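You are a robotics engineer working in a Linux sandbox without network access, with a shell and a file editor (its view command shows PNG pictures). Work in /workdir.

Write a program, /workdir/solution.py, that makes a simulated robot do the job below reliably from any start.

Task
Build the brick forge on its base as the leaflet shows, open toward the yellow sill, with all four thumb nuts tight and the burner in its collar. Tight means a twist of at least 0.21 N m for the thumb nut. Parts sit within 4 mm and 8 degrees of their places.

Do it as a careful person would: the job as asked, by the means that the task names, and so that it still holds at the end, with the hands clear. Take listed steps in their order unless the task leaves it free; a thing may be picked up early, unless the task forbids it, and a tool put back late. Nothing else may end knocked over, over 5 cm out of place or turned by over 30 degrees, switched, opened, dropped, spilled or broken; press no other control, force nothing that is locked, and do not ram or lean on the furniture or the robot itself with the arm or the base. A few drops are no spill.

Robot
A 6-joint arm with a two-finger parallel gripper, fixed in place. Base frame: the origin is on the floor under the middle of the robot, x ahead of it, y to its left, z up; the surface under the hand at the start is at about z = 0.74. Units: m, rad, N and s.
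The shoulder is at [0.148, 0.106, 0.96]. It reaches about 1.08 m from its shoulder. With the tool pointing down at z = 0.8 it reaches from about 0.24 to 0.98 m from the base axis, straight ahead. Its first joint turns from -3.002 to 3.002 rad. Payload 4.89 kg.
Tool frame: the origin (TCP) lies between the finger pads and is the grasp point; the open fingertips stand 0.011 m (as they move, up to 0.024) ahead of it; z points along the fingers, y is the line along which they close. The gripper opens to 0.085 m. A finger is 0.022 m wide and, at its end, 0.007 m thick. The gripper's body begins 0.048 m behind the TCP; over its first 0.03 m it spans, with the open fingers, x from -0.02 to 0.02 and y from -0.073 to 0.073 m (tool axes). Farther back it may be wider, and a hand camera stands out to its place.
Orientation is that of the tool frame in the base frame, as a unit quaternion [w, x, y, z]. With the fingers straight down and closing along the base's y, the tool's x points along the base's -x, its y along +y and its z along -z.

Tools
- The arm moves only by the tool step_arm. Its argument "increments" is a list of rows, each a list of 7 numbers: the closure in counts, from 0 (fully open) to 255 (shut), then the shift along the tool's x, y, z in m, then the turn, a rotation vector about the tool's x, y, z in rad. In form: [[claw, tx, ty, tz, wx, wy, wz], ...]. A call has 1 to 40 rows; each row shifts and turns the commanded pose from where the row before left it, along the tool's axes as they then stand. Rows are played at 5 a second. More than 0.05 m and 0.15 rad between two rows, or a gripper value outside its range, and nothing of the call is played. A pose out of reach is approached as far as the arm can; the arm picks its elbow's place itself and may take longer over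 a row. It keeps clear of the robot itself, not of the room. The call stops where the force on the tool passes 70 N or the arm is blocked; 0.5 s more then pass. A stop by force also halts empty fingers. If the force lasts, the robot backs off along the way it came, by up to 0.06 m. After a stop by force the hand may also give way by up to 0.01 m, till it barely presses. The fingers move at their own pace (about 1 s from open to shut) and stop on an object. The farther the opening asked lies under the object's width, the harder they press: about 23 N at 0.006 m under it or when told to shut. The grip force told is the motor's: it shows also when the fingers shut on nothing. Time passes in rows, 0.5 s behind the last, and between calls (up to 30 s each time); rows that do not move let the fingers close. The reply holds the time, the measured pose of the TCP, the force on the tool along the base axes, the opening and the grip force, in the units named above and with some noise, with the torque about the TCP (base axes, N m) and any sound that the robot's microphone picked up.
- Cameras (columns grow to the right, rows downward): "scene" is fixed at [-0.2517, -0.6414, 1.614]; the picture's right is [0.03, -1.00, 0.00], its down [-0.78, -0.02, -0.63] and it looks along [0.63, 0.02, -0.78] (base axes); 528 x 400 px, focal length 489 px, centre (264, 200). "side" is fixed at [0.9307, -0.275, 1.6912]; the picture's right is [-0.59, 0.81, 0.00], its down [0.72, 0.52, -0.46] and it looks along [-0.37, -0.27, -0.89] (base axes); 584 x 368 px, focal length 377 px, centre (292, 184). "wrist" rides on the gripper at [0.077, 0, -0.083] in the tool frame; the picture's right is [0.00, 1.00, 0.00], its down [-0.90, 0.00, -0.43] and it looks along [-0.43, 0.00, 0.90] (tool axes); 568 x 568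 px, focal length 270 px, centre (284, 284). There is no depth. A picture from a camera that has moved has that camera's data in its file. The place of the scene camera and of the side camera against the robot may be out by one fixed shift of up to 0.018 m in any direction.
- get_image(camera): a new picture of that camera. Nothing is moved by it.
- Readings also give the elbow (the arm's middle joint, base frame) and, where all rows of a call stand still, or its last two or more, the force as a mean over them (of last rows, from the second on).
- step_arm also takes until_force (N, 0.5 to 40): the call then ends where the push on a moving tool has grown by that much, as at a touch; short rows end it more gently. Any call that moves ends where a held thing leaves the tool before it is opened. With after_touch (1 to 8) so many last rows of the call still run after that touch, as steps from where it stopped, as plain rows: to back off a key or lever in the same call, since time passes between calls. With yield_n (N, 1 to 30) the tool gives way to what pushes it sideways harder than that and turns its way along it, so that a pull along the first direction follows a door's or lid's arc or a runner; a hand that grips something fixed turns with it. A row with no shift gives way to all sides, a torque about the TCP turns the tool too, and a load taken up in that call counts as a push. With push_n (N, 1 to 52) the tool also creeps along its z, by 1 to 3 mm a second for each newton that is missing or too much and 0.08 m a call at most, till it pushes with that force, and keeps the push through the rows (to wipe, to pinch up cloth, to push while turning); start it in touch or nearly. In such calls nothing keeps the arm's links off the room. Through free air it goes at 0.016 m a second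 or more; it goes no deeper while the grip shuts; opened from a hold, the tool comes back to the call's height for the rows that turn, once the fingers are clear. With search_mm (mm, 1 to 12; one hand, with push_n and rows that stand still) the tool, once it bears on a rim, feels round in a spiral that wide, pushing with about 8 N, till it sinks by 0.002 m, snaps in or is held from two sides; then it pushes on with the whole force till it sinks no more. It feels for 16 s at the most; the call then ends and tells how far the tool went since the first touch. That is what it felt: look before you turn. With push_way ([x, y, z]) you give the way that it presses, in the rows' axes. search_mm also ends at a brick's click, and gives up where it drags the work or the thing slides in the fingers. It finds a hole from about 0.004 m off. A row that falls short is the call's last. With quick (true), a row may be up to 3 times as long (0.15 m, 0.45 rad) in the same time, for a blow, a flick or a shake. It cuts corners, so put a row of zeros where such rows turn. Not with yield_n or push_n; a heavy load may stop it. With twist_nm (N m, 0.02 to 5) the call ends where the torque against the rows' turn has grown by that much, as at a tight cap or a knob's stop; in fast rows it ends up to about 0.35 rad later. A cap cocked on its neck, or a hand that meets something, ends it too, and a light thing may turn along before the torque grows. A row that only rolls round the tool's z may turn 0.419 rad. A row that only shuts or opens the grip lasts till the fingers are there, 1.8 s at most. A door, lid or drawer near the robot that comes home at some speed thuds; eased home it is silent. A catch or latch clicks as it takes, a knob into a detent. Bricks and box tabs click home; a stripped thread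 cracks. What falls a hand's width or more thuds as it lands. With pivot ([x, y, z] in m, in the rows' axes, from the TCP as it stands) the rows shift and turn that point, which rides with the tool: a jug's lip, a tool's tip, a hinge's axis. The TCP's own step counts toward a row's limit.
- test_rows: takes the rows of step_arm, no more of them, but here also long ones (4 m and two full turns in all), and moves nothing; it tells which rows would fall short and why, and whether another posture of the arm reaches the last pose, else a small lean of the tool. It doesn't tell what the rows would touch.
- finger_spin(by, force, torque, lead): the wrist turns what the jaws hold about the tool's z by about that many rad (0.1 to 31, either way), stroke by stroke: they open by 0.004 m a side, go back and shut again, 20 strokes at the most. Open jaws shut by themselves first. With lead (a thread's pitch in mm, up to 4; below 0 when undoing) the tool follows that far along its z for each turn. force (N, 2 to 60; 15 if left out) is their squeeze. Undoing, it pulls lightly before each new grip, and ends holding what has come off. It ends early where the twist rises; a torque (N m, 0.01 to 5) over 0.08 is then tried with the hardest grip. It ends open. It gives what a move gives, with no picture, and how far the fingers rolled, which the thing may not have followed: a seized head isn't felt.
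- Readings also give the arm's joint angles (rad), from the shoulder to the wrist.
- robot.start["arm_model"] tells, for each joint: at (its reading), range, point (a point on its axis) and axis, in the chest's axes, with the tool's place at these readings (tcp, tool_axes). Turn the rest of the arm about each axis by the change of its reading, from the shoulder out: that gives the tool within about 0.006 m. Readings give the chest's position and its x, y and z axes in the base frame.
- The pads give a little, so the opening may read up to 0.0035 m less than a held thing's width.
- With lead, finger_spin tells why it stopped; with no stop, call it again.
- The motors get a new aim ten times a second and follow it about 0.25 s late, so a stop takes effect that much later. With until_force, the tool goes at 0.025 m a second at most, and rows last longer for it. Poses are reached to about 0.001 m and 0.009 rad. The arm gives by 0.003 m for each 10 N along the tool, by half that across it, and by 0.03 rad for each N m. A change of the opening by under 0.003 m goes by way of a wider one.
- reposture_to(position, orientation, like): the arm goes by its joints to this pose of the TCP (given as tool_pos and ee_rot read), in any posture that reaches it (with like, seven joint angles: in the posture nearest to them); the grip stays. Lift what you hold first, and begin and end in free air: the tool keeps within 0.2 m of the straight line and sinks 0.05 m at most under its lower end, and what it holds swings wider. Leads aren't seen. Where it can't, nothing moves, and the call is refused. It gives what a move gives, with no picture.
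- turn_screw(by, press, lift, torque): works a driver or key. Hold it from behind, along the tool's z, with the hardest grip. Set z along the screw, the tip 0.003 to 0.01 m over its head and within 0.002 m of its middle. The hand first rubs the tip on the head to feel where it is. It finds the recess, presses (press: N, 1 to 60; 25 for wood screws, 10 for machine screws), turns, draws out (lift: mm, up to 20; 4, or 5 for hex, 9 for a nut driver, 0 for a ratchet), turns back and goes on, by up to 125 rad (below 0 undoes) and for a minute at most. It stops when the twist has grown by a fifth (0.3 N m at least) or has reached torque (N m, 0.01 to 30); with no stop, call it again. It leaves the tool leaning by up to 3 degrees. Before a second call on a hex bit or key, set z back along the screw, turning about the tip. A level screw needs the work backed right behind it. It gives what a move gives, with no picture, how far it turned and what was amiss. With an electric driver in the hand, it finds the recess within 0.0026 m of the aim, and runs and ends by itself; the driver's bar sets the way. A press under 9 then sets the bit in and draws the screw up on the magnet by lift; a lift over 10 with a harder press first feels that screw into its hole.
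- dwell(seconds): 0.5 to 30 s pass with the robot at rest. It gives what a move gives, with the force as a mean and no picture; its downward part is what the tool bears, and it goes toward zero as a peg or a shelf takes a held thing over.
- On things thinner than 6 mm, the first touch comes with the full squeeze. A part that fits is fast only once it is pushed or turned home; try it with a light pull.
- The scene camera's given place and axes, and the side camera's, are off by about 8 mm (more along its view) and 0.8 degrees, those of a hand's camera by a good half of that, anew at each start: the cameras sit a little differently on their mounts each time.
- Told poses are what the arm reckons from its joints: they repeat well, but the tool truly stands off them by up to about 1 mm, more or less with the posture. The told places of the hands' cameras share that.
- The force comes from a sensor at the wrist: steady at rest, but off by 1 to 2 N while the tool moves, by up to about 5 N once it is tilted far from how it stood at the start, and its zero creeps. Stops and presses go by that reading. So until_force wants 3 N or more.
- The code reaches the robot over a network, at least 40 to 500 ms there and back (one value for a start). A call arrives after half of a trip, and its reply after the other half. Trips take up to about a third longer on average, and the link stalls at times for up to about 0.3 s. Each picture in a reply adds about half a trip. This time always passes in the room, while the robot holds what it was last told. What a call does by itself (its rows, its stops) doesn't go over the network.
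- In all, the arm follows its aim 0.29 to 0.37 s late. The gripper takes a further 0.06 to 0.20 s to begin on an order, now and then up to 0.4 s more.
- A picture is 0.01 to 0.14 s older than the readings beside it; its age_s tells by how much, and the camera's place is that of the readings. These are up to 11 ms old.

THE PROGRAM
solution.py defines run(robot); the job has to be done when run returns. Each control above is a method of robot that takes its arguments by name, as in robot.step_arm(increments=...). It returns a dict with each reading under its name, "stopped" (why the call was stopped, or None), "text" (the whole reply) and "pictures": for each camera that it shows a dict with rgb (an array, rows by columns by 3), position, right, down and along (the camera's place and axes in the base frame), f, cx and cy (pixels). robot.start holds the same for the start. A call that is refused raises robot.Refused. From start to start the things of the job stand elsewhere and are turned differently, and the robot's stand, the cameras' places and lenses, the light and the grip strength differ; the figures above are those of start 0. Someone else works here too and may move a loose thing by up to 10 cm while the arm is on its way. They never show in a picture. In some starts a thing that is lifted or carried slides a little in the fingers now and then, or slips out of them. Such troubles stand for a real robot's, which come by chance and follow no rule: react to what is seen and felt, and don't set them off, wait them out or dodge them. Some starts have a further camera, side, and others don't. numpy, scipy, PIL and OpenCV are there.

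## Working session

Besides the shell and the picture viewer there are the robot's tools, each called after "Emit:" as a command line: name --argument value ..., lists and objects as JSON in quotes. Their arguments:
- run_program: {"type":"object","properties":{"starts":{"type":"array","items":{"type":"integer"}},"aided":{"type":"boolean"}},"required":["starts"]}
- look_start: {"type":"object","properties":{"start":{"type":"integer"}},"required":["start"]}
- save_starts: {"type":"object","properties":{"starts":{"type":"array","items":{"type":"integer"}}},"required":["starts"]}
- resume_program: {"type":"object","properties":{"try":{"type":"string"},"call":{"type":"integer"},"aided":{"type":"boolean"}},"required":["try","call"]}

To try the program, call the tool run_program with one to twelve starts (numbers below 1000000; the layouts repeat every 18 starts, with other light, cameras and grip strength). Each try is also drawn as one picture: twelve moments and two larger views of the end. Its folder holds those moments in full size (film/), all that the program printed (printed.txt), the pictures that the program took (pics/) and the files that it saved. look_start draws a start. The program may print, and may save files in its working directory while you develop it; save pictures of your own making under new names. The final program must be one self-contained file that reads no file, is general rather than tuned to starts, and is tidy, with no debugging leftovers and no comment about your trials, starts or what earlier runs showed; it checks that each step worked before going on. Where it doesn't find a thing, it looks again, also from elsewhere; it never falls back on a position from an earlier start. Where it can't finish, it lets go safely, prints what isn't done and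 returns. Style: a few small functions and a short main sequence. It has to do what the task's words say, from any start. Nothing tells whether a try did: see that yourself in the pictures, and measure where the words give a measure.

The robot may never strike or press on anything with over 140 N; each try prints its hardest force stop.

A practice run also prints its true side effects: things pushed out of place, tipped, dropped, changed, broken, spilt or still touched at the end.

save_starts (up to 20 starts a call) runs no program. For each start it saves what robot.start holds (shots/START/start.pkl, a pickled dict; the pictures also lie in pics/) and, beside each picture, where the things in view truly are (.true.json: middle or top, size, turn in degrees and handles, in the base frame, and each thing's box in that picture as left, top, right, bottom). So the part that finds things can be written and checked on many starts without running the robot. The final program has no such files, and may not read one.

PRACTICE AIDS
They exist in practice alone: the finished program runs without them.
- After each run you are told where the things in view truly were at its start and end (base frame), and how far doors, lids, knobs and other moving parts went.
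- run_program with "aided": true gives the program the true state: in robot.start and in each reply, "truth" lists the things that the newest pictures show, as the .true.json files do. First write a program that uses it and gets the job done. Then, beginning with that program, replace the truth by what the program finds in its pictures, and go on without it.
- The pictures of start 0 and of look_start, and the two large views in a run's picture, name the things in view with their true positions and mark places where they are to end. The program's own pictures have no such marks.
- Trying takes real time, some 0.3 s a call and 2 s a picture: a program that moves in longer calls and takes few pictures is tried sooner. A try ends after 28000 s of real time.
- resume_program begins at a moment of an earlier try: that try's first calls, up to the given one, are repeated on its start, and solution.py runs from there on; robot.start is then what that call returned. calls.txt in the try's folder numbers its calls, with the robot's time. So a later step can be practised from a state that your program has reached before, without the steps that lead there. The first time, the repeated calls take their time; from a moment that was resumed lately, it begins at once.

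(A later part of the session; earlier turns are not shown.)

```bash
cd /workdir && wc -l src/*.py tools/* && cat src/a_model.py src/b_vision.py
```

```text
  207 src/a_model.py
  153 src/b_vision.py
  135 src/c_arm.py
  110 src/d_find.py
  119 src/e_plan.py
  177 src/f_bench.py
  246 src/g_job.py
    2 tools/build.sh
   44 tools/cal.py
   22 tools/colors.py
   13 tools/data.py
   83 tools/debug.py
   85 tools/exp1.py
   18 tools/exp2.py
   13 tools/exp3.py
   14 tools/exp4.py
   22 tools/exp5.py
   34 tools/expbase.py
   15 tools/geo.py
   49 tools/lib0.py
   14 tools/mont.py
   21 tools/mosaic.py
    1 tools/nospin.py
   29 tools/off.py
    2 tools/show.sh
   11 tools/t1.py
    5 tools/t10.py
   14 tools/t11.py
   12 tools/t12.py
   12 tools/t13.py
   19 tools/t14.py
   12 tools/t15.py
   14 tools/t2.py
   23 tools/t3.py
    9 tools/t4.py
   12 tools/t5.py
   13 tools/t6.py
   14 tools/t7.py
    6 tools/t8.py
    8 tools/t9.py
    7 tools/truth.py
 1819 total
"""Builds the brick forge: three courses of bricks, the roof, four thumb nuts and the burner.

The wrist camera is calibrated on the bench, and every part is found by fitting its edges to the
pictures.  Each part is looked at before it is picked, again in the hand, and again in its place.
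"""
import contextlib
import functools
import itertools
from collections import Counter, namedtuple

import cv2
import numpy as np
from scipy import ndimage
from scipy.optimize import least_squares
from scipy.spatial.transform import Rotation

X, Y, Z = np.eye(3)


# ---------------------------------------------------------------- geometry

def pose(position=(0, 0, 0), turn=(0, 0, 0)):
    frame = np.eye(4)
    frame[:3, :3] = Rotation.from_rotvec(turn).as_matrix()
    frame[:3, 3] = position
    return frame


def shifted(frame, step):
    return pose(step) @ frame


def carry(frame, points):
    return points @ frame[:3, :3].T + frame[:3, 3]


def turn_of(frame):
    return Rotation.from_matrix(frame[:3, :3]).as_rotvec()


def unit(vector):
    return vector / (np.linalg.norm(vector, axis=-1, keepdims=True) + 1e-12)


def heading(angle):
    return np.array([np.cos(angle), np.sin(angle), 0])


def bearing(vector):
    return np.arctan2(vector[1], vector[0])


def wrap(angle):
    return (angle + np.pi) % (2 * np.pi) - np.pi


def swing(start, end):
    """The shortest turn that takes one direction to another."""
    axis = np.cross(start, end)
    return unit(axis) * np.arctan2(np.linalg.norm(axis), start @ end)


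def apart(a, b):
    return np.linalg.norm(a[:3, 3] - b[:3, 3])


def tilt(frame):
    return np.arccos(frame[2, 2].clip(-1, 1))


inv = np.linalg.inv

# ---------------------------------------------------------------- the things

Solid = namedtuple("Solid", "middle half round")


def block(x, y, z):
    """A box from its spans in mm; a single number is a span to both sides."""
    spans = np.array([(-s, s) if np.isscalar(s) else s for s in (x, y, z)]) / 1000
    return Solid(spans.mean(1), abs(spans[:, 1] - spans[:, 0]) / 2, False)


def drum(radius, z, x=0, y=0):
    return block((x - radius, x + radius), (y - radius, y + radius), z)._replace(round=True)


def brick(length, *holes):
    return [block(length / 2, 18, 16)], [(x, 0, z, 5) for x in holes for z in (-16, 16)]


RODS = [(x, y) for y in (52, -52) for x in (-82, 82)]
BENCH, FLOOR, ROD_TOP = 0.74, 0.764, 0.892

# Solids and the rims of holes (x, y, z, radius in mm).  The base has its sill toward -y.
MODELS = {
    "long": brick(200, -82, 82),
    "medium": brick(140, -52, 52),
    "short": brick(103, 33.5),
    "plain": brick(125),
    "roof": ([block(100, 70, 11), drum(16, (11, 41))], [(x, y, 11, 5) for x, y in RODS] + [(0, 0, 41, 12)]),
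    "nut": ([drum(14.3, (-3, 8)), drum(9, (-8, -3))], [(0, 0, 8, 4), (0, 0, -8, 4)]),
    "burner": ([drum(16, (27, 42)), drum(11, (-61.5, 30)), drum(15, (-16.5, -10.5)), drum(4, (40, 61.5))], []),
    "base": ([block(100, (-100, 70), (-18, 0)), block(115, (-105, 85), (-24, -18)),
              block(60, (-105, -100), (-18, 0))] + [drum(4, (0, 128), x, y) for x, y in RODS], []),
    "leaflet": ([block(1, 210, (0, 320))], []),
}
BRICKS = ("long", "medium", "short", "plain")
WIDTHS = {"roof": 0.032, "nut": 0.030, "burner": 0.032, **dict.fromkeys(BRICKS, 0.036)}

# The first solid's log colour ratios (red / green, green / blue) less the bench's, and their spread.
TINTS = {"long": (-.10, .14, .16), "medium": (0, .15, .16), "short": (-.15, 0, .16), "plain": (.07, .03, .16),
         "roof": (-.20, -.13, .2), "base": (-.07, .22, .2), "nut": (-.02, .4, .4), "burner": (-.33, -.45, .4)}


def fingertip(opening):
    """How far the fingertips stand ahead of the tool's origin."""
    return 0.024 - 1.8 * opening ** 2


def hand_solids(opening):
    gap, tip = opening * 500, fingertip(opening) * 1000
    finger = [(11, 0, 8, tip - 20, tip), (12, 0, 13, tip - 40, tip - 20), (19, 0, 34, -48, tip - 40)]
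    return [block(x, (side * (gap + inner), side * (gap + outer)), (back, front))
            for x, inner, outer, back, front in finger for side in (-1, 1)] + [
        block(8, 60 + gap * 0.32, (-60, -48)), block(20, 60 + gap * 0.32, (-100, -57)), drum(40, (-200, -100)),
        block((-56, -28), 19, (-130, -83)), block((68, 98), 20, (-115, -84)), block((56, 68), 20, (-115, -91))]


def grid(*spans):
    return np.stack(np.meshgrid(*spans, indexing="ij"), -1).reshape(-1, len(spans))


def skin(solids, step):
    """Points on the solids' surfaces, about one step apart."""
    out = []
    for middle, half, is_round in solids:
        spans = [np.linspace(-1, 1, int(2 * h / step) + 2) for h in half]
        points = np.vstack([grid(*[(-1, 1) if j == i else spans[j] for j in range(3)]) for i in range(3)])
        if is_round:
            points[:, :2] = unit(points[:, :2]) * abs(points[:, :2]).max(1, keepdims=True)
        out.append(middle + points * half)
    return np.vstack(out)


def hidden(solids, frame, eye, points):
    """Whether the way from each point to the eye leads through one of the solids."""
    to_local = inv(frame)
    points = carry(to_local, points)
    way = carry(to_local, eye) - points + 1e-9
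    out = np.zeros(len(points), bool)
    for middle, half, is_round in solids:
        p, half = points - middle, half - 0.0003
        first, last = np.sort([(-half - p) / way, (half - p) / way], axis=0)
        if is_round:
            a, b = (way[:, :2] ** 2).sum(1), (p * way)[:, :2].sum(1)
            root = np.sqrt(np.maximum(b * b - a * ((p[:, :2] ** 2).sum(1) - half[0] ** 2), 0))
            first[:, :2], last[:, :2] = ((-b - root) / a)[:, None], ((-b + root) / a)[:, None]
        out |= first.max(1).clip(min=0) < last.min(1).clip(max=1)
    return out


def edges(kind, eye):
    """Points along a thing's edges and outline for this eye, with the edges' directions."""
    def line(middle, axis, half):
        steps = np.linspace(-1, 1, int(half / 0.002) + 3)[1:-1, None]
        return np.hstack([middle + steps * half * axis, np.tile(axis, (len(steps), 1))])

    def circle(middle, radius):
        spokes = np.array([heading(a) for a in np.linspace(0, 2 * np.pi, int(radius * 1500) + 10, False)])
        return np.hstack([middle + radius * spokes, np.cross(Z, spokes)])

    solids, holes = MODELS[kind]
    out = [circle(np.array(hole[:3]) / 1000, hole[3] / 1000) for hole in holes]
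    for middle, half, is_round in solids:
        if is_round:
            toward = eye - middle
            spread = np.arccos(min(1, half[0] / np.hypot(*toward[:2])))
            out += [circle(middle + side * half[2] * Z, half[0]) for side in (-1, 1)]
            out += [line(middle + half[0] * heading(bearing(toward) + side * spread), Z, half[2]) for side in (-1, 1)]
        else:
            for i, axis in enumerate(np.eye(3)):
                for corner in grid(*[(0,) if j == i else (-1, 1) for j in range(3)]):
                    toward = eye - middle - corner * half
                    # Faces that are seen edge-on show no edges of their own.
                    breadths = corner * toward * 2 * half.prod() / half[i] / half / (toward @ toward)
                    if breadths.max() > 0.01:
                        out.append(line(middle + corner * half, axis, half[i]))
    return np.hsplit(np.vstack(out), 2)


def inside(solids, points, margin):
    return any((abs(points - middle) < half + margin).all(1).any() for middle, half, _ in solids)


class Thing:
    def __init__(self, kind, frame, support=0.0):
        self.kind, self.frame, self.support = kind, frame, support
        self.solids, self.holes = MODELS[kind]

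    def points(self, step):
        return carry(self.frame, skin(self.solids, step))

    def clashes(self, other):
        gap = apart(self.frame, other.frame)
        return gap < 0.015 or gap < 0.3 and any(inside(a.solids, carry(inv(a.frame), b.points(0.008)), -0.004)
                                                for a, b in ((self, other), (other, self)))

# ---------------------------------------------------------------- seeing

class Camera:
    """How the wrist camera truly sits against its told place, and how it shows the bench's wood."""
    mount, wood = np.eye(4), np.zeros(3, "f4")


class View:
    """A picture of the wrist camera, with the camera's place and the hand that is in the way."""

    def __init__(self, picture, tool, opening, camera):
        self.rgb, self.f = picture["rgb"], picture["f"]
        self.centre = np.array([picture["cx"], picture["cy"]]) - 0.5
        self.told = pose(picture["position"])
        self.told[:3, :3] = np.column_stack([picture[axis] for axis in ("right", "down", "along")])
        self.tool, self.opening, self.camera = tool, opening, camera
        smooth = cv2.GaussianBlur(self.rgb.astype("f4"), (0, 0), 0.7)
        self.shade = smooth @ np.array([[.33, 1.5, 0], [.34, -1.5, 1.2], [.33, 0, -1.2]], "f4")
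        self.logs = np.log(smooth + 4) @ np.array([[1, 0, 0], [-1, 1, 1], [0, -1, 0]], "f4")

    @property
    def frame(self):
        return self.told @ self.camera.mount

    @property
    def eye(self):
        return self.frame[:3, 3]

    def project(self, points):
        local = carry(inv(self.frame), points)
        return self.centre + self.f * local[..., :2] / local[..., 2:].clip(min=1e-3)

    def rays(self, pixels):
        return unit(np.c_[(pixels - self.centre) / self.f, np.ones(len(pixels))] @ self.frame[:3, :3].T)

    def on_plane(self, pixels, height):
        rays = self.rays(pixels)
        return self.eye + rays * ((height - self.eye[2]) / rays[:, 2:].clip(max=-1e-3))

    def shows(self, points, others=()):
        pixels = self.project(points)
        free = ((pixels > 3) & (pixels < np.array(self.rgb.shape[1::-1]) - 4)).all(1)
        hand = [s._replace(half=s.half + 0.0015) for s in hand_solids(self.opening)[:8]]
        free &= ~hidden(hand, self.tool, self.eye, points)
        for other in others:
            free &= ~hidden(other.solids, other.frame, self.eye, points)
        return free

    def tint(self, pixels):
        return sample(self.logs, pixels) - self.camera.wood


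def sample(image, pixels):
    rows = np.asarray(pixels, "f4").reshape(len(pixels), -1, 2)
    values = cv2.remap(image, rows, None, cv2.INTER_LINEAR, borderMode=cv2.BORDER_REPLICATE)
    return values.reshape(pixels.shape[:-1] + image.shape[2:])


def wood_colour(views):
    logs = np.vstack([view.logs[::4, ::4].reshape(-1, 3) for view in views])
    return np.median(logs[(logs[:, 0] > 0.12) & (logs[:, 0] > logs[:, 1]) & (logs[:, 2] > 3.3)], axis=0)


def camera_mount(views):
    """The camera's true place against its told one, from spots that several pictures show."""
    sift, spots = cv2.SIFT_create(1500, contrastThreshold=0.008), []
    for view in views:
        keys, codes = sift.detectAndCompute(cv2.cvtColor(view.rgb, cv2.COLOR_RGB2GRAY), None)
        pixels = np.array([key.pt for key in keys]) - 0.25
        free = view.shows(view.eye + 0.3 * view.rays(pixels))
        spots.append((np.c_[(pixels - view.centre) / view.f, np.ones(len(pixels))][free], codes[free]))
    pairs = [(i, j, spots[i][0][best.queryIdx], spots[j][0][best.trainIdx])
             for i, j in itertools.combinations(range(len(views)), 2)
             for best, second in cv2.BFMatcher().knnMatch(spots[i][1], spots[j][1], k=2)
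             if best.distance < 0.75 * second.distance]
    first, second, ray_a, ray_b = map(np.array, zip(*pairs))

    def misses(mount):
        frames = np.array([view.told for view in views]) @ pose(mount[:3], mount[3:])
        a = unit(np.einsum("nij,nj->ni", frames[first, :3, :3], ray_a))
        b = unit(np.einsum("nij,nj->ni", frames[second, :3, :3], ray_b))
        line = frames[second, :3, 3] - frames[first, :3, 3]
        scale = np.sqrt((np.cross(a, line) ** 2 + np.cross(b, line) ** 2).sum(1))
        return np.r_[views[0].f * (line * np.cross(a, b)).sum(1) / scale, mount / 0.01]

    mount = np.zeros(6)
    for tolerance in (3, 1, 0.3):
        mount = least_squares(misses, mount, loss="cauchy", f_scale=tolerance, x_scale=0.001).x
    return pose(mount[:3], mount[3:])


def edge_misses(thing, view, reach, others):
    """For the visible edge points: the way across to the picture's edge (pixels), how clear
    that edge is (0 to 1), and how a small move of the thing would shift them."""
    points, ways = edges(thing.kind, carry(inv(thing.frame), view.eye))
    points, ways = carry(thing.frame, points), ways @ thing.frame[:3, :3].T
    free = view.shows(points, [thing, *others])
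    if not free.any():
        return np.zeros((0, 8))
    points, ways = points[free], ways[free]
    pixels = view.project(points)
    along = unit(view.project(points + 1e-4 * ways) - pixels)
    across = along[:, ::-1] * (1, -1)
    steps = np.arange(-reach - 1, reach + 1.1, 0.5)
    probes = pixels[:, None] + steps[:, None] * across[:, None]
    profile = sum(sample(view.shade, probes + side * along[:, None]) for side in (-1.3, 0, 1.3)) / 3
    slope = np.linalg.norm(profile[:, 2:] - profile[:, :-2], axis=2) / (profile[..., 0].mean(1)[:, None] + 15)
    left, mid, right = slope[:, :-2], slope[:, 1:-1], slope[:, 2:]
    clear = ((mid - 0.015) / 0.05).clip(0, 1) * ((mid >= left) & (mid > right))
    best = np.arange(len(points)), (clear * mid ** 0.5 * np.exp(-1.5 * (steps[2:-2] / reach) ** 2)).argmax(1)
    miss = steps[2:-2][best[1]] + 0.25 * ((right - left) / (2 * mid - left - right).clip(min=1e-6))[best].clip(-1, 1)
    gain = np.column_stack([((view.project(points + 1e-4 * axis) - pixels) * across).sum(1) for axis in (X, Y, Z)])
    return np.column_stack([miss, clear[best], 1e4 * gain, 1e4 * np.cross(points - thing.frame[:3, 3], gain)])


def fit(thing, views, slack, others=(), reaches=(10, 7, 5, 3, 2, 2)):
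    """The thing, moved so that its edges lie on those in the pictures.  slack tells how far it
    may be off along and about its own axes; its support is the share of edges that were met."""
    start, thing = thing.frame, Thing(thing.kind, thing.frame.copy())
    axes = np.kron(np.eye(2), start[:3, :3])
    firmness = axes / np.square(slack) @ axes.T
    for reach in reaches:
        found = np.vstack([edge_misses(thing, view, reach, others) for view in views])
        miss, clear, gain = found[:, 0], found[:, 1], found[:, 2:]
        gone = np.r_[thing.frame[:3, 3] - start[:3, 3], turn_of(thing.frame @ inv(start))]
        step = np.zeros(6)
        for _ in range(5):
            weighted = gain.T * clear / (1 + ((miss - gain @ step) / (0.25 * reach)) ** 2)
            step = np.linalg.solve(weighted @ gain + firmness, weighted @ miss - firmness @ gone)
        thing.frame[:3, :3] = pose(turn=step[3:])[:3, :3] @ thing.frame[:3, :3]
        thing.frame[:3, 3] += step[:3]
        thing.support = (clear * (abs(miss - gain @ step) < 0.9)).sum() / max(len(miss), 30)
    return thing


def likeness(thing, views, others):
    """How well the pictures bear out a thing's colour and the dark of its holes (0 to 1)."""
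    face = carry(thing.frame, skin(thing.solids[:1], 0.006))
    tints = np.vstack([view.tint(view.project(face))[view.shows(face, [thing, *others])] for view in views])
    if len(tints) < 10:
        return 0.0
    *colour, spread = TINTS[thing.kind]
    dark = []
    for view, (x, y, z, radius) in itertools.product(views, thing.holes):
        spots = carry(thing.frame, ((x, y, z) + radius * grid((0, -1.7, 1.7), (0, -1.7, 1.7), [0])) / 1000)
        facing = np.sign(z) * thing.frame[:3, 2] @ unit(view.eye - spots[0])
        if facing > 0.6 and view.shows(spots, [thing, *others]).all():
            light = view.tint(view.project(spots))[:, 2]
            dark.append(light[0] < np.median(light) - 0.25)
    lit = tints[tints[:, 2] >= np.percentile(tints[:, 2], 0 if thing.solids[0].round else 65), :2]
    alike = np.exp(-((np.median(lit, axis=0) - colour) ** 2).sum() / spread ** 2)
    return alike * (0.6 + 0.4 * np.mean(dark) if dark else 0.9)
```

```bash
cd /workdir && cat src/c_arm.py src/d_find.py
```

```text
# ---------------------------------------------------------------- the arm

SHOULDER = np.array([0.06, 0, 0.96])
DOWN = pose(turn=np.pi * Y)
OPEN = 0.085


class Trouble(Exception):
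    """A step that did not go as planned."""


def upright(position, yaw, lean=0.0):
    """A pose of the tool that points down; a negative lean lowers the camera's side."""
    return pose(position, yaw * Z) @ DOWN @ pose(turn=lean * Y)


def wrist(position, way):
    """For a tool that points this way: the wrist's three joints, and the tool's pose at no roll."""
    hub = position - 0.242 * way
    out = hub - SHOULDER
    side = heading(bearing(out) + np.arccos(min(1, 0.134 / np.hypot(*out[:2]))))
    ahead = unit(np.cross(way, side))
    frame = pose(position)
    frame[:3, :3] = np.column_stack([-ahead, np.cross(ahead, way), way])
    return np.array([hub, hub - 0.1 * ahead, hub - 0.1 * ahead - 0.134 * side]), frame


def roll_of(tool):
    return turn_of(inv(wrist(tool[:3, 3], tool[:3, 2])[1]) @ tool)[2]


def reachable(tool):
    joints, level = wrist(tool[:3, 3], tool[:3, 2])
    return (0.2 < np.linalg.norm(joints[2] - SHOULDER) < 0.813 and abs(roll_of(tool)) < 2.9
            and level[:3, 1] @ (joints[1] - joints[2]) > 0.06)


def raised(tool, height):
    """The tool lifted to at least this height, and drawn in as far as the arm's reach requires."""
    tool = shifted(tool, max(0, height - tool[2, 3]) * Z)
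    inward = unit((SHOULDER - tool[:3, 3]) * (1, 1, 0))
    return next(filter(reachable, (shifted(tool, step * inward) for step in np.arange(0, 0.3, 0.01))), tool)


def above(tool, height):
    """The tool drawn back from a thing: upward, but square to the line along which it closes."""
    return shifted(tool, height * unit(Z - tool[2, 1] * tool[:3, 1]))


def path(start, end, stride=0.045):
    """Poses a row apart on the straight way, on which the wrist rolls within its range."""
    rolls = roll_of(start), roll_of(end)
    for count in itertools.count(int(apart(start, end) / stride) + 1):
        frames = [start]
        for share in np.arange(1, count + 1) / count:
            mixed = start + share * (end - start)
            frames.append(wrist(mixed[:3, 3], unit(mixed[:3, 2]))[1] @ pose(turn=np.interp(share, (0, 1), rolls) * Z))
            if np.linalg.norm(turn_of(inv(frames[-2]) @ frames[-1])) > 0.14:
                break
        else:
            return frames[1:]


class Arm:
    """The robot, with the pose last commanded (aim) and what it holds (load, in the tool's frame)."""

    def __init__(self, robot):
        self.robot, self.reading, self.camera = robot, robot.start, Camera()
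        self.aim, self.claw, self.load = self.tool, 0, None

    @property
    def tool(self):
        frame = pose(self.reading["tool_pos"])
        frame[:3, :3] = Rotation.from_quat(np.roll(self.reading["ee_rot"], -1)).as_matrix()
        return frame

    @property
    def opening(self):
        return self.reading["width"]

    @property
    def held(self):
        return Thing(self.load.kind, self.tool @ self.load.frame)

    def holding(self, frame, height=0.0):
        """The pose of the tool that holds its load this high over the given pose."""
        return shifted(frame, height * Z) @ inv(self.load.frame)

    def play(self, frames, **options):
        """Goes through these poses; tells whether it got to the last one."""
        steps = [inv(a) @ b for a, b in zip([self.aim, *frames], frames)]
        rows = [[self.claw, *step[:3, 3].tolist(), *turn_of(step).tolist()] for step in steps]
        for first in range(0, len(rows), 40):
            self.reading = self.robot.step_arm(increments=rows[first:first + 40], **options)
            if self.reading["stopped"]:
                break
        miss = frames[-1][:3, 3] - self.tool[:3, 3]
        arrived = not self.reading["stopped"] and np.linalg.norm(miss) < 0.008
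        # The joints stick a little, so that one reading tells the commanded pose only in part.
        trust = 0.3 if apart(self.aim, frames[-1]) > 0.005 else 0
        self.aim = shifted(self.tool, (1 - trust) * miss) if arrived else self.tool
        if self.load and self.opening < 0.006:
            self.load = None
            raise Trouble("it slipped out of the fingers")
        return arrived

    def move(self, *goals, stride=0.045):
        frames = [frame for a, b in zip([self.aim, *goals], goals) for frame in path(a, b, stride)]
        if not self.play(frames + frames[-1:] * 2):
            raise Trouble(f"the arm was held up ({self.reading['stopped']})")

    def feel(self, goal, force, stride=0.002):
        """A slow move that ends at a touch; tells whether the way was free."""
        return self.play(path(self.aim, goal, stride), until_force=force)

    def grip(self, opening):
        self.claw = int(round(255 * (1 - min(opening, OPEN) / OPEN)))
        self.play([self.aim] * 3)

    def release(self, opening):
        self.load = None
        self.grip(opening)
        self.move(raised(above(self.aim, 0.045), 0), stride=0.015)

    def spin(self, torque):
        """Screws on what is between the fingers; tells whether it came up tight."""
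        self.reading = self.robot.finger_spin(by=31, torque=torque, lead=1.25)
        self.aim, self.claw = self.tool, int(255 * (1 - min(self.opening, OPEN) / OPEN))
        return "rose to the torque" in (self.reading["stopped"] or "")

    def look(self):
        picture = self.robot.get_image(camera="wrist")["pictures"]["wrist"]
        return View(picture, self.tool, self.opening, self.camera)



# ---------------------------------------------------------------- finding

LOOSE = [0.01] * 3 + [0.25] * 3
FLAT = [0.01, 0.01, 0.01, 1e-5, 1e-5, 0.1]
CONVINCING = {"base": 0.45, "roof": 0.5, "nut": 0.5, "burner": 0.38, **dict.fromkeys(BRICKS, 0.53)}


def rectangles(view, kinds, height, cell=0.003):
    """Where the picture shows the level top face of one of these kinds: (score, kind, frame)."""
    middle = view.on_plane(view.centre[None] * (1, 0.75), height)[0]
    count = int(min(0.42, 1.1 * (view.eye[2] - height)) / cell)
    span = np.arange(-count, count + 1) * cell
    points = middle + grid(span, span, [0])
    free = view.shows(points).reshape(len(span), -1)
    tint = view.tint(view.project(points).reshape(len(span), -1, 2))
    alike = {kind: (np.exp(-((tint[..., :2] - TINTS[kind][:2]) ** 2).sum(2) / 0.012) * free).astype("f4") for kind in kinds}
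    for degrees in range(0, 180, 5):
        spin = cv2.getRotationMatrix2D((count, count), -degrees, 1)
        turned = cv2.warpAffine(tint * np.array([2, 2, 1], "f4"), spin, free.shape, borderMode=cv2.BORDER_REPLICATE)
        slopes = np.gradient(turned, axis=(0, 1))
        for kind in kinds:
            rows, columns = np.rint(MODELS[kind][0][0].half[:2] / cell).astype(int).tolist()
            ends = np.linalg.norm(cv2.blur(slopes[0], (2 * columns - 3, 1)), axis=2)
            sides = np.linalg.norm(cv2.blur(slopes[1], (1, rows)), axis=2)
            ends, sides = cv2.dilate(ends, np.ones((3, 1))), cv2.dilate(sides, np.ones((1, 3)))
            rim = [np.roll(ends, s * rows, 0) for s in (-1, 1)]
            rim += [np.roll(sides, (s * rows // 2, t * columns), (0, 1)) for s in (-1, 1) for t in (-1, 1)]
            score = 6 / sum(0.16 / edge.clip(1e-4, 0.16) for edge in rim)
            score *= cv2.blur(cv2.warpAffine(alike[kind], spin, free.shape), (2 * columns - 3, 2 * rows - 3))
            for i, j in np.argwhere((score > 0.35) & (score == cv2.dilate(score, np.ones((11, 11))))):
                yield score[i, j], kind, pose(middle, np.radians(degrees) * Z) @ pose((span[i], span[j], 0))


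def patches(view, kind, height):
    """Where the picture shows a patch of a nut's yellow or the burner's blue: (score, kind, frame)."""
    sign, size, limits = (1, 0.008, (0.14, 0.25, 0.38)) if kind == "nut" else (-1, 0.016, (0.22, 0.33))
    colour = sign * (view.logs[..., 1] - view.camera.wood[1])
    for limit in limits:
        labels, _ = ndimage.label(ndimage.binary_fill_holes(ndimage.binary_opening(colour > limit, iterations=2)))
        for index in ndimage.value_indices(labels, ignore_value=0).values():
            points = view.on_plane(np.column_stack(index[::-1]), height)
            middle = points.mean(0)
            spreads, axes = np.linalg.eigh(np.cov(points.T))
            misfit = np.hypot(np.sqrt(spreads[2]) / size - 1, np.sqrt(abs(spreads[1])) / 0.0075 - 1)
            if misfit < 0.7 and view.shows(middle[None])[0]:
                yield (1 - misfit) * (0.7 + 0.8 * limit), kind, pose(middle, bearing(axes[:, 2]) * Z)


def guesses(view, kinds, level):
    """Hints of things that rest at about this level, each with the ways in which it may lie there."""
    for group, height in ((BRICKS, 0.036), (["roof"], 0.038), (["base"], 0.024)):
        for score, kind, frame in rectangles(view, group, level + height) if set(group) & set(kinds) else ():
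            middle, half, _ = MODELS[kind][0][0]
            turns = [0 * Z] + [np.pi * Z] * (kind in ("short", "base")) + [np.pi / 2 * X] * (kind in BRICKS)
            yield score, kind, [frame @ pose(-half[2] * Z, turn) @ pose(-middle) for turn in turns]
    for score, kind, frame in patches(view, "nut", level + 0.017) if "nut" in kinds else ():
        yield score, kind, nut_poses(frame[:3, 3] - 0.005 * Z)
    for score, kind, frame in patches(view, "burner", level + 0.088) if "burner" in kinds else ():
        yield score, kind, [shifted(frame, -0.022 * Z)]
    for score, kind, frame in patches(view, "burner", level + 0.02) if "burner" in kinds else ():
        yield score, kind, [frame @ pose(turn=side * np.pi / 2 * Y) @ pose(-0.02 * Z) for side in (-1, 1)]


def nut_poses(middle):
    leans = [0 * X, np.pi * X] + [lean * heading(turn) for lean in (0.8, np.pi / 2) for turn in np.arange(6) * np.pi / 3]
    return [pose(middle, lean) for lean in leans]


def recognise(kind, frames, views, others):
    """The best fit from these starting poses; its support also tells of its colour and holes."""
    things = [fit(Thing(kind, frame), views, FLAT if kind == "base" else LOOSE, others) for frame in frames]
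    for thing in things:
        thing.support *= likeness(thing, views, others)
    return max(things, key=lambda thing: thing.support)


def discover(missing, views, known=(), level=BENCH, plausible=lambda frame: True):
    """Those of the missing things (a list of kinds) that the pictures show beside the known ones."""
    missing, known, found, tried, doubtful = list(missing), list(known), [], [], []

    def wanted(thing):
        return thing.kind in missing and plausible(thing.frame) and not any(map(thing.clashes, known + found))

    def accept(thing):
        if thing.support > CONVINCING[thing.kind] and wanted(thing):
            found.append(thing)
            missing.remove(thing.kind)

    hints = [hint for view in views for hint in guesses(view, missing, level)]
    for _, kind, frames in sorted(hints, key=lambda hint: -hint[0]):
        guess = Thing(kind, shifted(frames[0], 0.006 * Z))
        if not any(kind == old.kind and apart(guess.frame, old.frame) < 0.007 for old in tried) and wanted(guess):
            tried.append(guess)
            near = [other for other in known + found if apart(other.frame, guess.frame) < 0.25]
            thing = recognise(kind, frames, [view for view in views if view.shows(guess.points(0.02)).any()], near)
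            accept(thing) if thing.support > 0.72 else doubtful.append(thing)
    for thing in sorted(doubtful, key=lambda thing: -thing.support):
        accept(thing)
    return found


def find_leaflet(desk, views):
    """The leaflet, which leans back behind the base."""
    starts = [desk @ pose((ahead, left, 0), turn * Z) @ pose(turn=np.pi / 6 * Y)
              for ahead, left, turn in grid((0.15, 0.19, 0.23), (-0.04, 0, 0.04), (-0.2, 0, 0.2))]
    slack = [0.02, 0.03, 0.02, 0.03, 1e-4, 0.1]
    fits = [fit(Thing("leaflet", start), views, slack, reaches=(20, 14, 10, 7, 5, 3, 2)) for start in starts]
    return max(fits, key=lambda thing: thing.support)
```

```bash
cd /workdir && cat src/e_plan.py src/f_bench.py
```

```text
# ---------------------------------------------------------------- planning

CELL, CELLS = 0.002, 800
Grip = namedtuple("Grip", "cost frame")
Plan = namedtuple("Plan", "cost thing grip opening goal release")


def disc(size):
    return cv2.getStructuringElement(cv2.MORPH_ELLIPSE, (size, size))


class Ground:
    """What the pictures have shown of the bench itself: bare wood, mat, or something else."""

    def __init__(self, desk):
        self.corner = desk[:2, 3] - CELL * CELLS / 2
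        self.points = grid(*self.corner[:, None] + CELL * (np.arange(CELLS) + 0.5), [BENCH + 0.009])
        self.wood, self.mat, self.covered = np.zeros((3, CELLS, CELLS), "u1")
        ahead, left, _ = carry(inv(desk), self.points).T.reshape(3, CELLS, CELLS)
        self.walls = (ahead > 0.4) | (left < -0.63)
        self.heights = np.full((CELLS, CELLS), BENCH, "f4")

    def cells(self, points):
        return tuple(((points[:, :2] - self.corner) / CELL).astype(int).clip(0, CELLS - 1).T)

    def note(self, views, things):
        for view in views:
            pixels = view.project(self.points).reshape(CELLS, CELLS, 2)
            red, green, light = cv2.blur(view.tint(pixels), (3, 3)).transpose(2, 0, 1)
            lit = (light > -1) & ((pixels > 0) & (pixels < 2 * view.centre)).all(2)
            self.wood |= cv2.morphologyEx((lit & (np.hypot(red, green) < 0.13)).astype("u1"), cv2.MORPH_OPEN, disc(3))
            self.mat |= cv2.morphologyEx((lit & (red < -0.31) & (green > -0.06)).astype("u1"), cv2.MORPH_OPEN, disc(5))
        for thing in things:
            self.covered[self.cells(thing.points(0.004))] = 1
        mats, only_mat = np.zeros_like(self.mat), cv2.morphologyEx(self.mat & ~self.wood, cv2.MORPH_OPEN, disc(5))
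        labels, _ = ndimage.label(cv2.dilate(only_mat, disc(25)))
        for index in ndimage.value_indices(labels * only_mat, ignore_value=0).values():
            if len(index[0]) > 1500:
                corners = cv2.boxPoints(cv2.minAreaRect(np.column_stack(index[::-1]).astype("f4")))
                cv2.fillConvexPoly(mats, np.rint(corners).astype("i4"), 1)
        bare = cv2.morphologyEx(self.wood | self.mat | cv2.dilate(self.covered, disc(17)), cv2.MORPH_CLOSE, disc(9))
        self.heights = (BENCH + np.where(bare, 0.009 * mats, 0.04) + self.walls).astype("f4")


class Relief:
    """The heights of all that stands on the bench, as maps with ever wider margins."""

    def __init__(self, ground, things):
        self.cells, self.heights = ground.cells, ground.heights.copy()
        for thing in things:
            points = thing.points(0.0015)
            np.maximum.at(self.heights, self.cells(points), points[:, 2].astype("f4"))
        self.maps = [cv2.dilate(self.heights, disc(size)) + 0.002 for size in (3, 5, 9)]

    def cramp(self, points):
        """How tight it is for these points: nothing with ample room, infinite if they would touch."""
        cells = self.cells(points)
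        return next((cost for heights, cost in zip(self.maps, (np.inf, 6, 2)) if (heights[cells] > points[:, 2]).any()), 0)

    def room(self, tool, width):
        """The cost and the opening of the best way to stand here round a thing of this width."""
        if not reachable(tool) or self.cramp(wrist_points(tool)) == np.inf:
            return np.inf, 0
        strain = 0.2 * abs(roll_of(tool)) + 12 * (np.pi - tilt(tool)) ** 3
        return min((strain + cost + self.cramp(carry(tool, hand_points(width + spare))), width + spare)
                   for cost, spare in ((0, 0.016), (2, 0.010), (5, 0.006)))


@functools.cache
def hand_points(opening):
    solids = hand_solids(opening)
    body = [solid._replace(half=solid.half + 0.002) for solid in solids[6:]]
    return np.vstack([skin(solids[:6] + body, 0.005), skin([drum(50, (-300, -200))], 0.02)])


def wrist_points(tool):
    return (wrist(tool[:3, 3], tool[:3, 2])[0][:, None] + 0.065 * unit(grid(*[(-1, 0, 1)] * 3))).reshape(-1, 3)


def grip_at(kind, spot, turn, lean=0.0):
    """The pose of the tool that has the middles of its pads at this spot."""
    return upright(spot, turn, lean) @ pose((0.010 - fingertip(WIDTHS[kind])) * Z)


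@functools.cache
def grips(kind):
    """The ways to hold a thing, as poses of the tool in the thing's frame, the best first."""
    turns, leans = np.radians(np.arange(0, 360, 15)), range(-90, 91, 10) if kind == "burner" else range(-50, 51, 10)
    if kind in BRICKS:
        turns = (0, np.pi)
        spots = [(abs(x) / 6 + z / 3, x, z) for x in (0, 7, -7, 15, -15, 25, -25) for z in (2, 7, 11)]
    else:
        spots = {"roof": [(0, 0, 26), (2, 0, 32)], "nut": [(0, 0, 6), (3, 0, 9), (7, 0, 12)], "burner": [(0, 0, 35)]}[kind]
    body, out = skin(MODELS[kind][0], 0.004), []
    for (cost, x, z), lean, turn in itertools.product(spots, leans, turns):
        frame = grip_at(kind, (x / 1000, 0, z / 1000), turn, np.radians(lean))
        if not inside(hand_solids(WIDTHS[kind] + 0.012), carry(inv(frame), body), 0.003):
            out.append(Grip(cost + abs(lean) / 5, frame))
    return sorted(out, key=lambda grip: grip.cost)


def plan(thing, goals, relief, ways, rise=0.03):
    """The best of these grips with which the thing can be both taken and set down at a goal,
    coming down to it by this much."""
    best, bound, width = None, np.inf, WIDTHS[thing.kind]
    for grip in itertools.takewhile(lambda grip: grip.cost < bound, ways):
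        tool = thing.frame @ grip.frame
        cost, opening = relief.room(tool, width) if reachable(above(tool, 0.045)) else (np.inf, 0)
        cost += grip.cost + 3 * abs(tool[2, 1])
        for goal in goals:
            tool = goal @ grip.frame
            if cost < bound and reachable(shifted(tool, rise * Z)):
                more, release = relief.room(tool, width)
                if cost + more < bound:
                    bound = cost + more
                    best = Plan(bound, thing, grip.frame, opening, goal, release)
    return best


# ---------------------------------------------------------------- the bench

# A part's possible poses on the base, the length of its way in, and its last nudge out of its neighbours' way.
Slot = namedtuple("Slot", "kind places depth snug")


def slot(kind, position, turns, depth, snug=(0, 0)):
    places = [pose(np.array(position) / 1000, np.radians(turn) * Z) for turn in turns]
    return Slot(kind, places, depth / 1000, np.array([*snug, 0]) / 1000)


def outer_course(z):
    return [slot("long", (0, 52, z), (0, 180), 144 - z, (0, 0.8))] + [
        slot("short", (x, -18.5, z), [270], 144 - z, (0, -0.4)) for x in (-82, 82)]


SLOTS = [*outer_course(16),
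         *[slot("medium", (side * 82, 0, 48), (90, 270), 96, (side * 0.8, 0)) for side in (-1, 1)],
         slot("plain", (0, 52, 48), (0, 180), 32),
         *outer_course(80),
         slot("roof", (0, 0, 107), (0, 180), 32),
         *[slot("nut", (*RODS[corner], 126), range(0, 360, 45), 10) for corner in (0, 3, 1, 2)],
         slot("burner", (0, 0, 164), range(0, 360, 30), 45)]

# Poses of the tool against the base: ahead, to the left, above the bench, turned and leaning.
OVERVIEW = [(-0.02, 0, 0.33, 0, 0), (-0.02, 0.33, 0.33, 0, 0), (-0.2, 0.33, 0.33, 0, 0),
            (-0.2, 0, 0.33, 0, 0), (-0.2, -0.33, 0.33, 0, 0), (-0.02, -0.33, 0.33, 0, 0)]
CLOSE_UPS = [(-0.06, -0.04, 0.27, 1.3, -0.35), (0.03, 0.02, 0.21, 1.3, 0),
             (0.03, -0.13, 0.21, -1.3, 0.35), (0.03, 0, 0.21, 0, 0)]


class Bench:
    """Where everything is: the base, the leaflet, the parts that are built in and the loose ones."""

    def __init__(self, base, leaflet):
        self.base, self.leaflet, self.built, self.loose = base, leaflet, [], []
        self.desk = pose((*leaflet.frame[:2, 3], BENCH), (bearing(leaflet.frame[:3, 1]) - np.pi / 2) * Z) @ pose(-0.18 * X)
        self.ground = Ground(self.desk)

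    @property
    def forge(self):
        return [self.base] + [Thing(part.kind, self.base.frame @ part.frame) for part in self.built]

    def others(self, thing=None):
        return [other for other in self.forge + self.loose + [self.leaflet] if other is not thing]

    def relief(self, without=None):
        return Relief(self.ground, self.others(without))

    def missing(self):
        known = Counter(thing.kind for thing in self.built + self.loose)
        return list((Counter(slot.kind for slot in SLOTS) - known).elements())

    def plausible(self, frame):
        ahead, left, _ = carry(inv(self.desk), frame[:3, 3])
        behind, beside, _ = carry(inv(self.leaflet.frame), frame[:3, 3])
        return -0.5 < ahead < 0.32 and abs(left) < 0.6 and (behind < 0 or abs(beside) > 0.21)

    def find_parts(self, views, levels=(BENCH,)):
        for level in levels:
            self.loose += discover(self.missing(), views, self.others(), level, self.plausible)
        self.ground.note(views, self.others())

    def gone(self, thing, views):
        """Whether the pictures that would show a thing well do not bear it out."""
        others, top = self.others(thing), thing.points(0.01)
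        top = top[top[:, 2] > top[:, 2].max() - 0.006]
        views = [view for view in views if apart(view.frame, thing.frame) < 0.45 and view.shows(top, others).mean() > 0.7]
        return bool(views) and recognise(thing.kind, [thing.frame], views, others).support < 0.7 * CONVINCING[thing.kind]

    def follow_base(self, views, in_the_way=()):
        """Keeps track of the base, which may slide; tells whether it was seen."""
        seen = fit(self.base, views, [0.003, 0.003, 1e-5, 1e-5, 1e-5, 0.03], [*self.others(self.base), *in_the_way])
        if seen.support > 0.35:
            self.base = seen
        return seen is self.base

    def shelves(self, thing, relief):
        """Poses for a thing on the clearest parts of the bare bench: upright, but a burner that lies stays lying."""
        room = ndimage.distance_transform_edt(relief.heights < BENCH + 0.001) * CELL
        spots = carry(self.desk, grid(np.arange(-0.4, -0.1, 0.02), np.arange(-0.4, 0.41, 0.04), [0]))
        merit = room[relief.cells(spots)].clip(max=0.12) - 0.5 * abs(np.linalg.norm(spots[:, :2], axis=1) - 0.55).clip(min=0.1)
        lying = thing.kind == "burner" and tilt(thing.frame) > 1.2
        attitude, body = pose(turn=turn_of(thing.frame) * lying), skin(thing.solids, 0.006)
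        frames = [pose(spot - carry(attitude, body)[:, 2].min() * Z, turn * Z) @ attitude
                  for spot in spots[np.argsort(-merit)[:9:3]] for turn in np.arange(8) * np.pi / 4]
        return [frame for frame in frames if not relief.cramp(carry(frame, body) + 0.004 * Z)]

    def filling(self, slot, thing, relief):
        """The best plan that takes this thing into the slot; a nut is to be held along its axis."""
        ways = [grip for grip in grips(slot.kind) if np.pi - tilt(grip.frame) < (0.1 if slot.kind == "nut" else 0.9)]
        return plan(thing, [self.base.frame @ place for place in slot.places], relief, ways, slot.depth + 0.025)

    def put_aside(self, things, slot=None):
        """A plan that lays one of these things in the clear, so that it can go on from there into the slot."""
        for thing in things:
            relief = self.relief(thing)
            goals = [goal for goal in self.shelves(thing, relief)
                     if not slot or self.filling(slot, Thing(thing.kind, goal), relief)]
            if goals and (option := plan(thing, goals, relief, grips(thing.kind))):
                return option

    def hemmed_in(self):
        """The loose parts that would be hard to get at once the forge stands."""
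        forge = [Thing(slot.kind, self.base.frame @ slot.places[0]) for slot in SLOTS[:-1]]
        relief = Relief(self.ground, forge + [self.base, self.leaflet])
        return [thing for thing in self.loose if apart(thing.frame, self.base.frame) < 0.25 and not any(
            grip.cost + relief.room(thing.frame @ grip.frame, WIDTHS[thing.kind])[0] < 10 for grip in grips(thing.kind))]


def travel(arm, bench, goal):
    """Goes up, across well above everything that stands on the bench, and down to the goal."""
    relief, points = bench.relief(), hand_points(round(arm.opening, 2))
    if arm.load:
        points = np.vstack([points, arm.load.points(0.005)])
    for height in np.arange(ROD_TOP + 0.04, 1.2, 0.02):
        ends = raised(arm.aim, height), raised(goal, height)
        if not any(relief.cramp(carry(frame, points) - 0.025 * Z) for frame in path(*ends, 0.015)):
            break
    arm.move(*ends, goal)


def find_base(arm):
    """Looks for the base round the spot at which the scene camera is aimed."""
    scene = arm.reading["pictures"]["scene"]
    eye, way = np.array(scene["position"]), np.array(scene["along"])
    middle = eye + way * (BENCH - eye[2]) / way[2]
    for ahead, left in ((-0.1, 0), (-0.05, 0.15), (-0.05, -0.15), (-0.15, 0.35), (-0.15, -0.35)):
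        lookout = pose(middle, bearing(middle - SHOULDER) * Z) @ upright((ahead, left, 0.42), 0)
        arm.move(raised(arm.aim, 1.14), raised(lookout, 0))
        view = arm.look()
        arm.camera.wood = wood_colour([view])
        for base in discover(["base"], [view]):
            return base, view
    raise Trouble("the base was not found")


def survey(arm):
    """Looks over the bench, calibrates the camera on it, and finds the things."""
    base, first = find_base(arm)
    outward, yaw = bearing(base.frame[:3, 3]), bearing(base.frame[:3, 0])
    desk = pose((*base.frame[:2, 3], BENCH), (outward + wrap(4 * (yaw - outward)) / 4) * Z)
    views = [first]
    for *position, turn, lean in OVERVIEW + CLOSE_UPS:
        arm.move(raised(desk @ upright(position, turn, lean), 0))
        views.append(arm.look())
    arm.camera.wood, arm.camera.mount = wood_colour(views), camera_mount(views)
    wide = views[:1 + len(OVERVIEW)]
    base = next(iter(discover(["base"], wide)), base)
    bench = Bench(fit(base, views, FLAT), find_leaflet(desk, wide))
    bench.find_parts(wide)
    return bench


def look_round(arm, bench, spot, turn=0.0):
    """Looks at a spot from two sides, forgets what is gone from there and finds what has come."""
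    views = []
    for side in (-0.8, 0.8):
        travel(arm, bench, raised(upright((*spot[:2], 1.05), bearing(spot) + turn + side), 0))
        arm.grip(OPEN)
        views.append(arm.look())
    if not bench.follow_base(views) and np.linalg.norm((spot - bench.base.frame[:3, 3])[:2]) < 0.15:
        bench.base = next(iter(discover(["base"], views)), bench.base)
    bench.loose = [thing for thing in bench.loose if not bench.gone(thing, views)]
    return views


def search(arm, bench, kind):
    """Goes over the whole bench until a part of this kind is known."""
    levels = {BENCH, FLOOR} | {round(float(part.frame[2, 3] + part.solids[0].half[2]) + FLOOR, 3) for part in bench.built}
    spots = carry(bench.desk, grid((0.03, -0.2), (0, 0.33, -0.33), [0]))
    for turn, spot in itertools.product((0, 1.2, -1.2), spots):
        if any(thing.kind == kind for thing in bench.loose):
            return
        bench.find_parts(look_round(arm, bench, spot, turn), sorted(levels) if (spot == spots[0]).all() else [BENCH])
```

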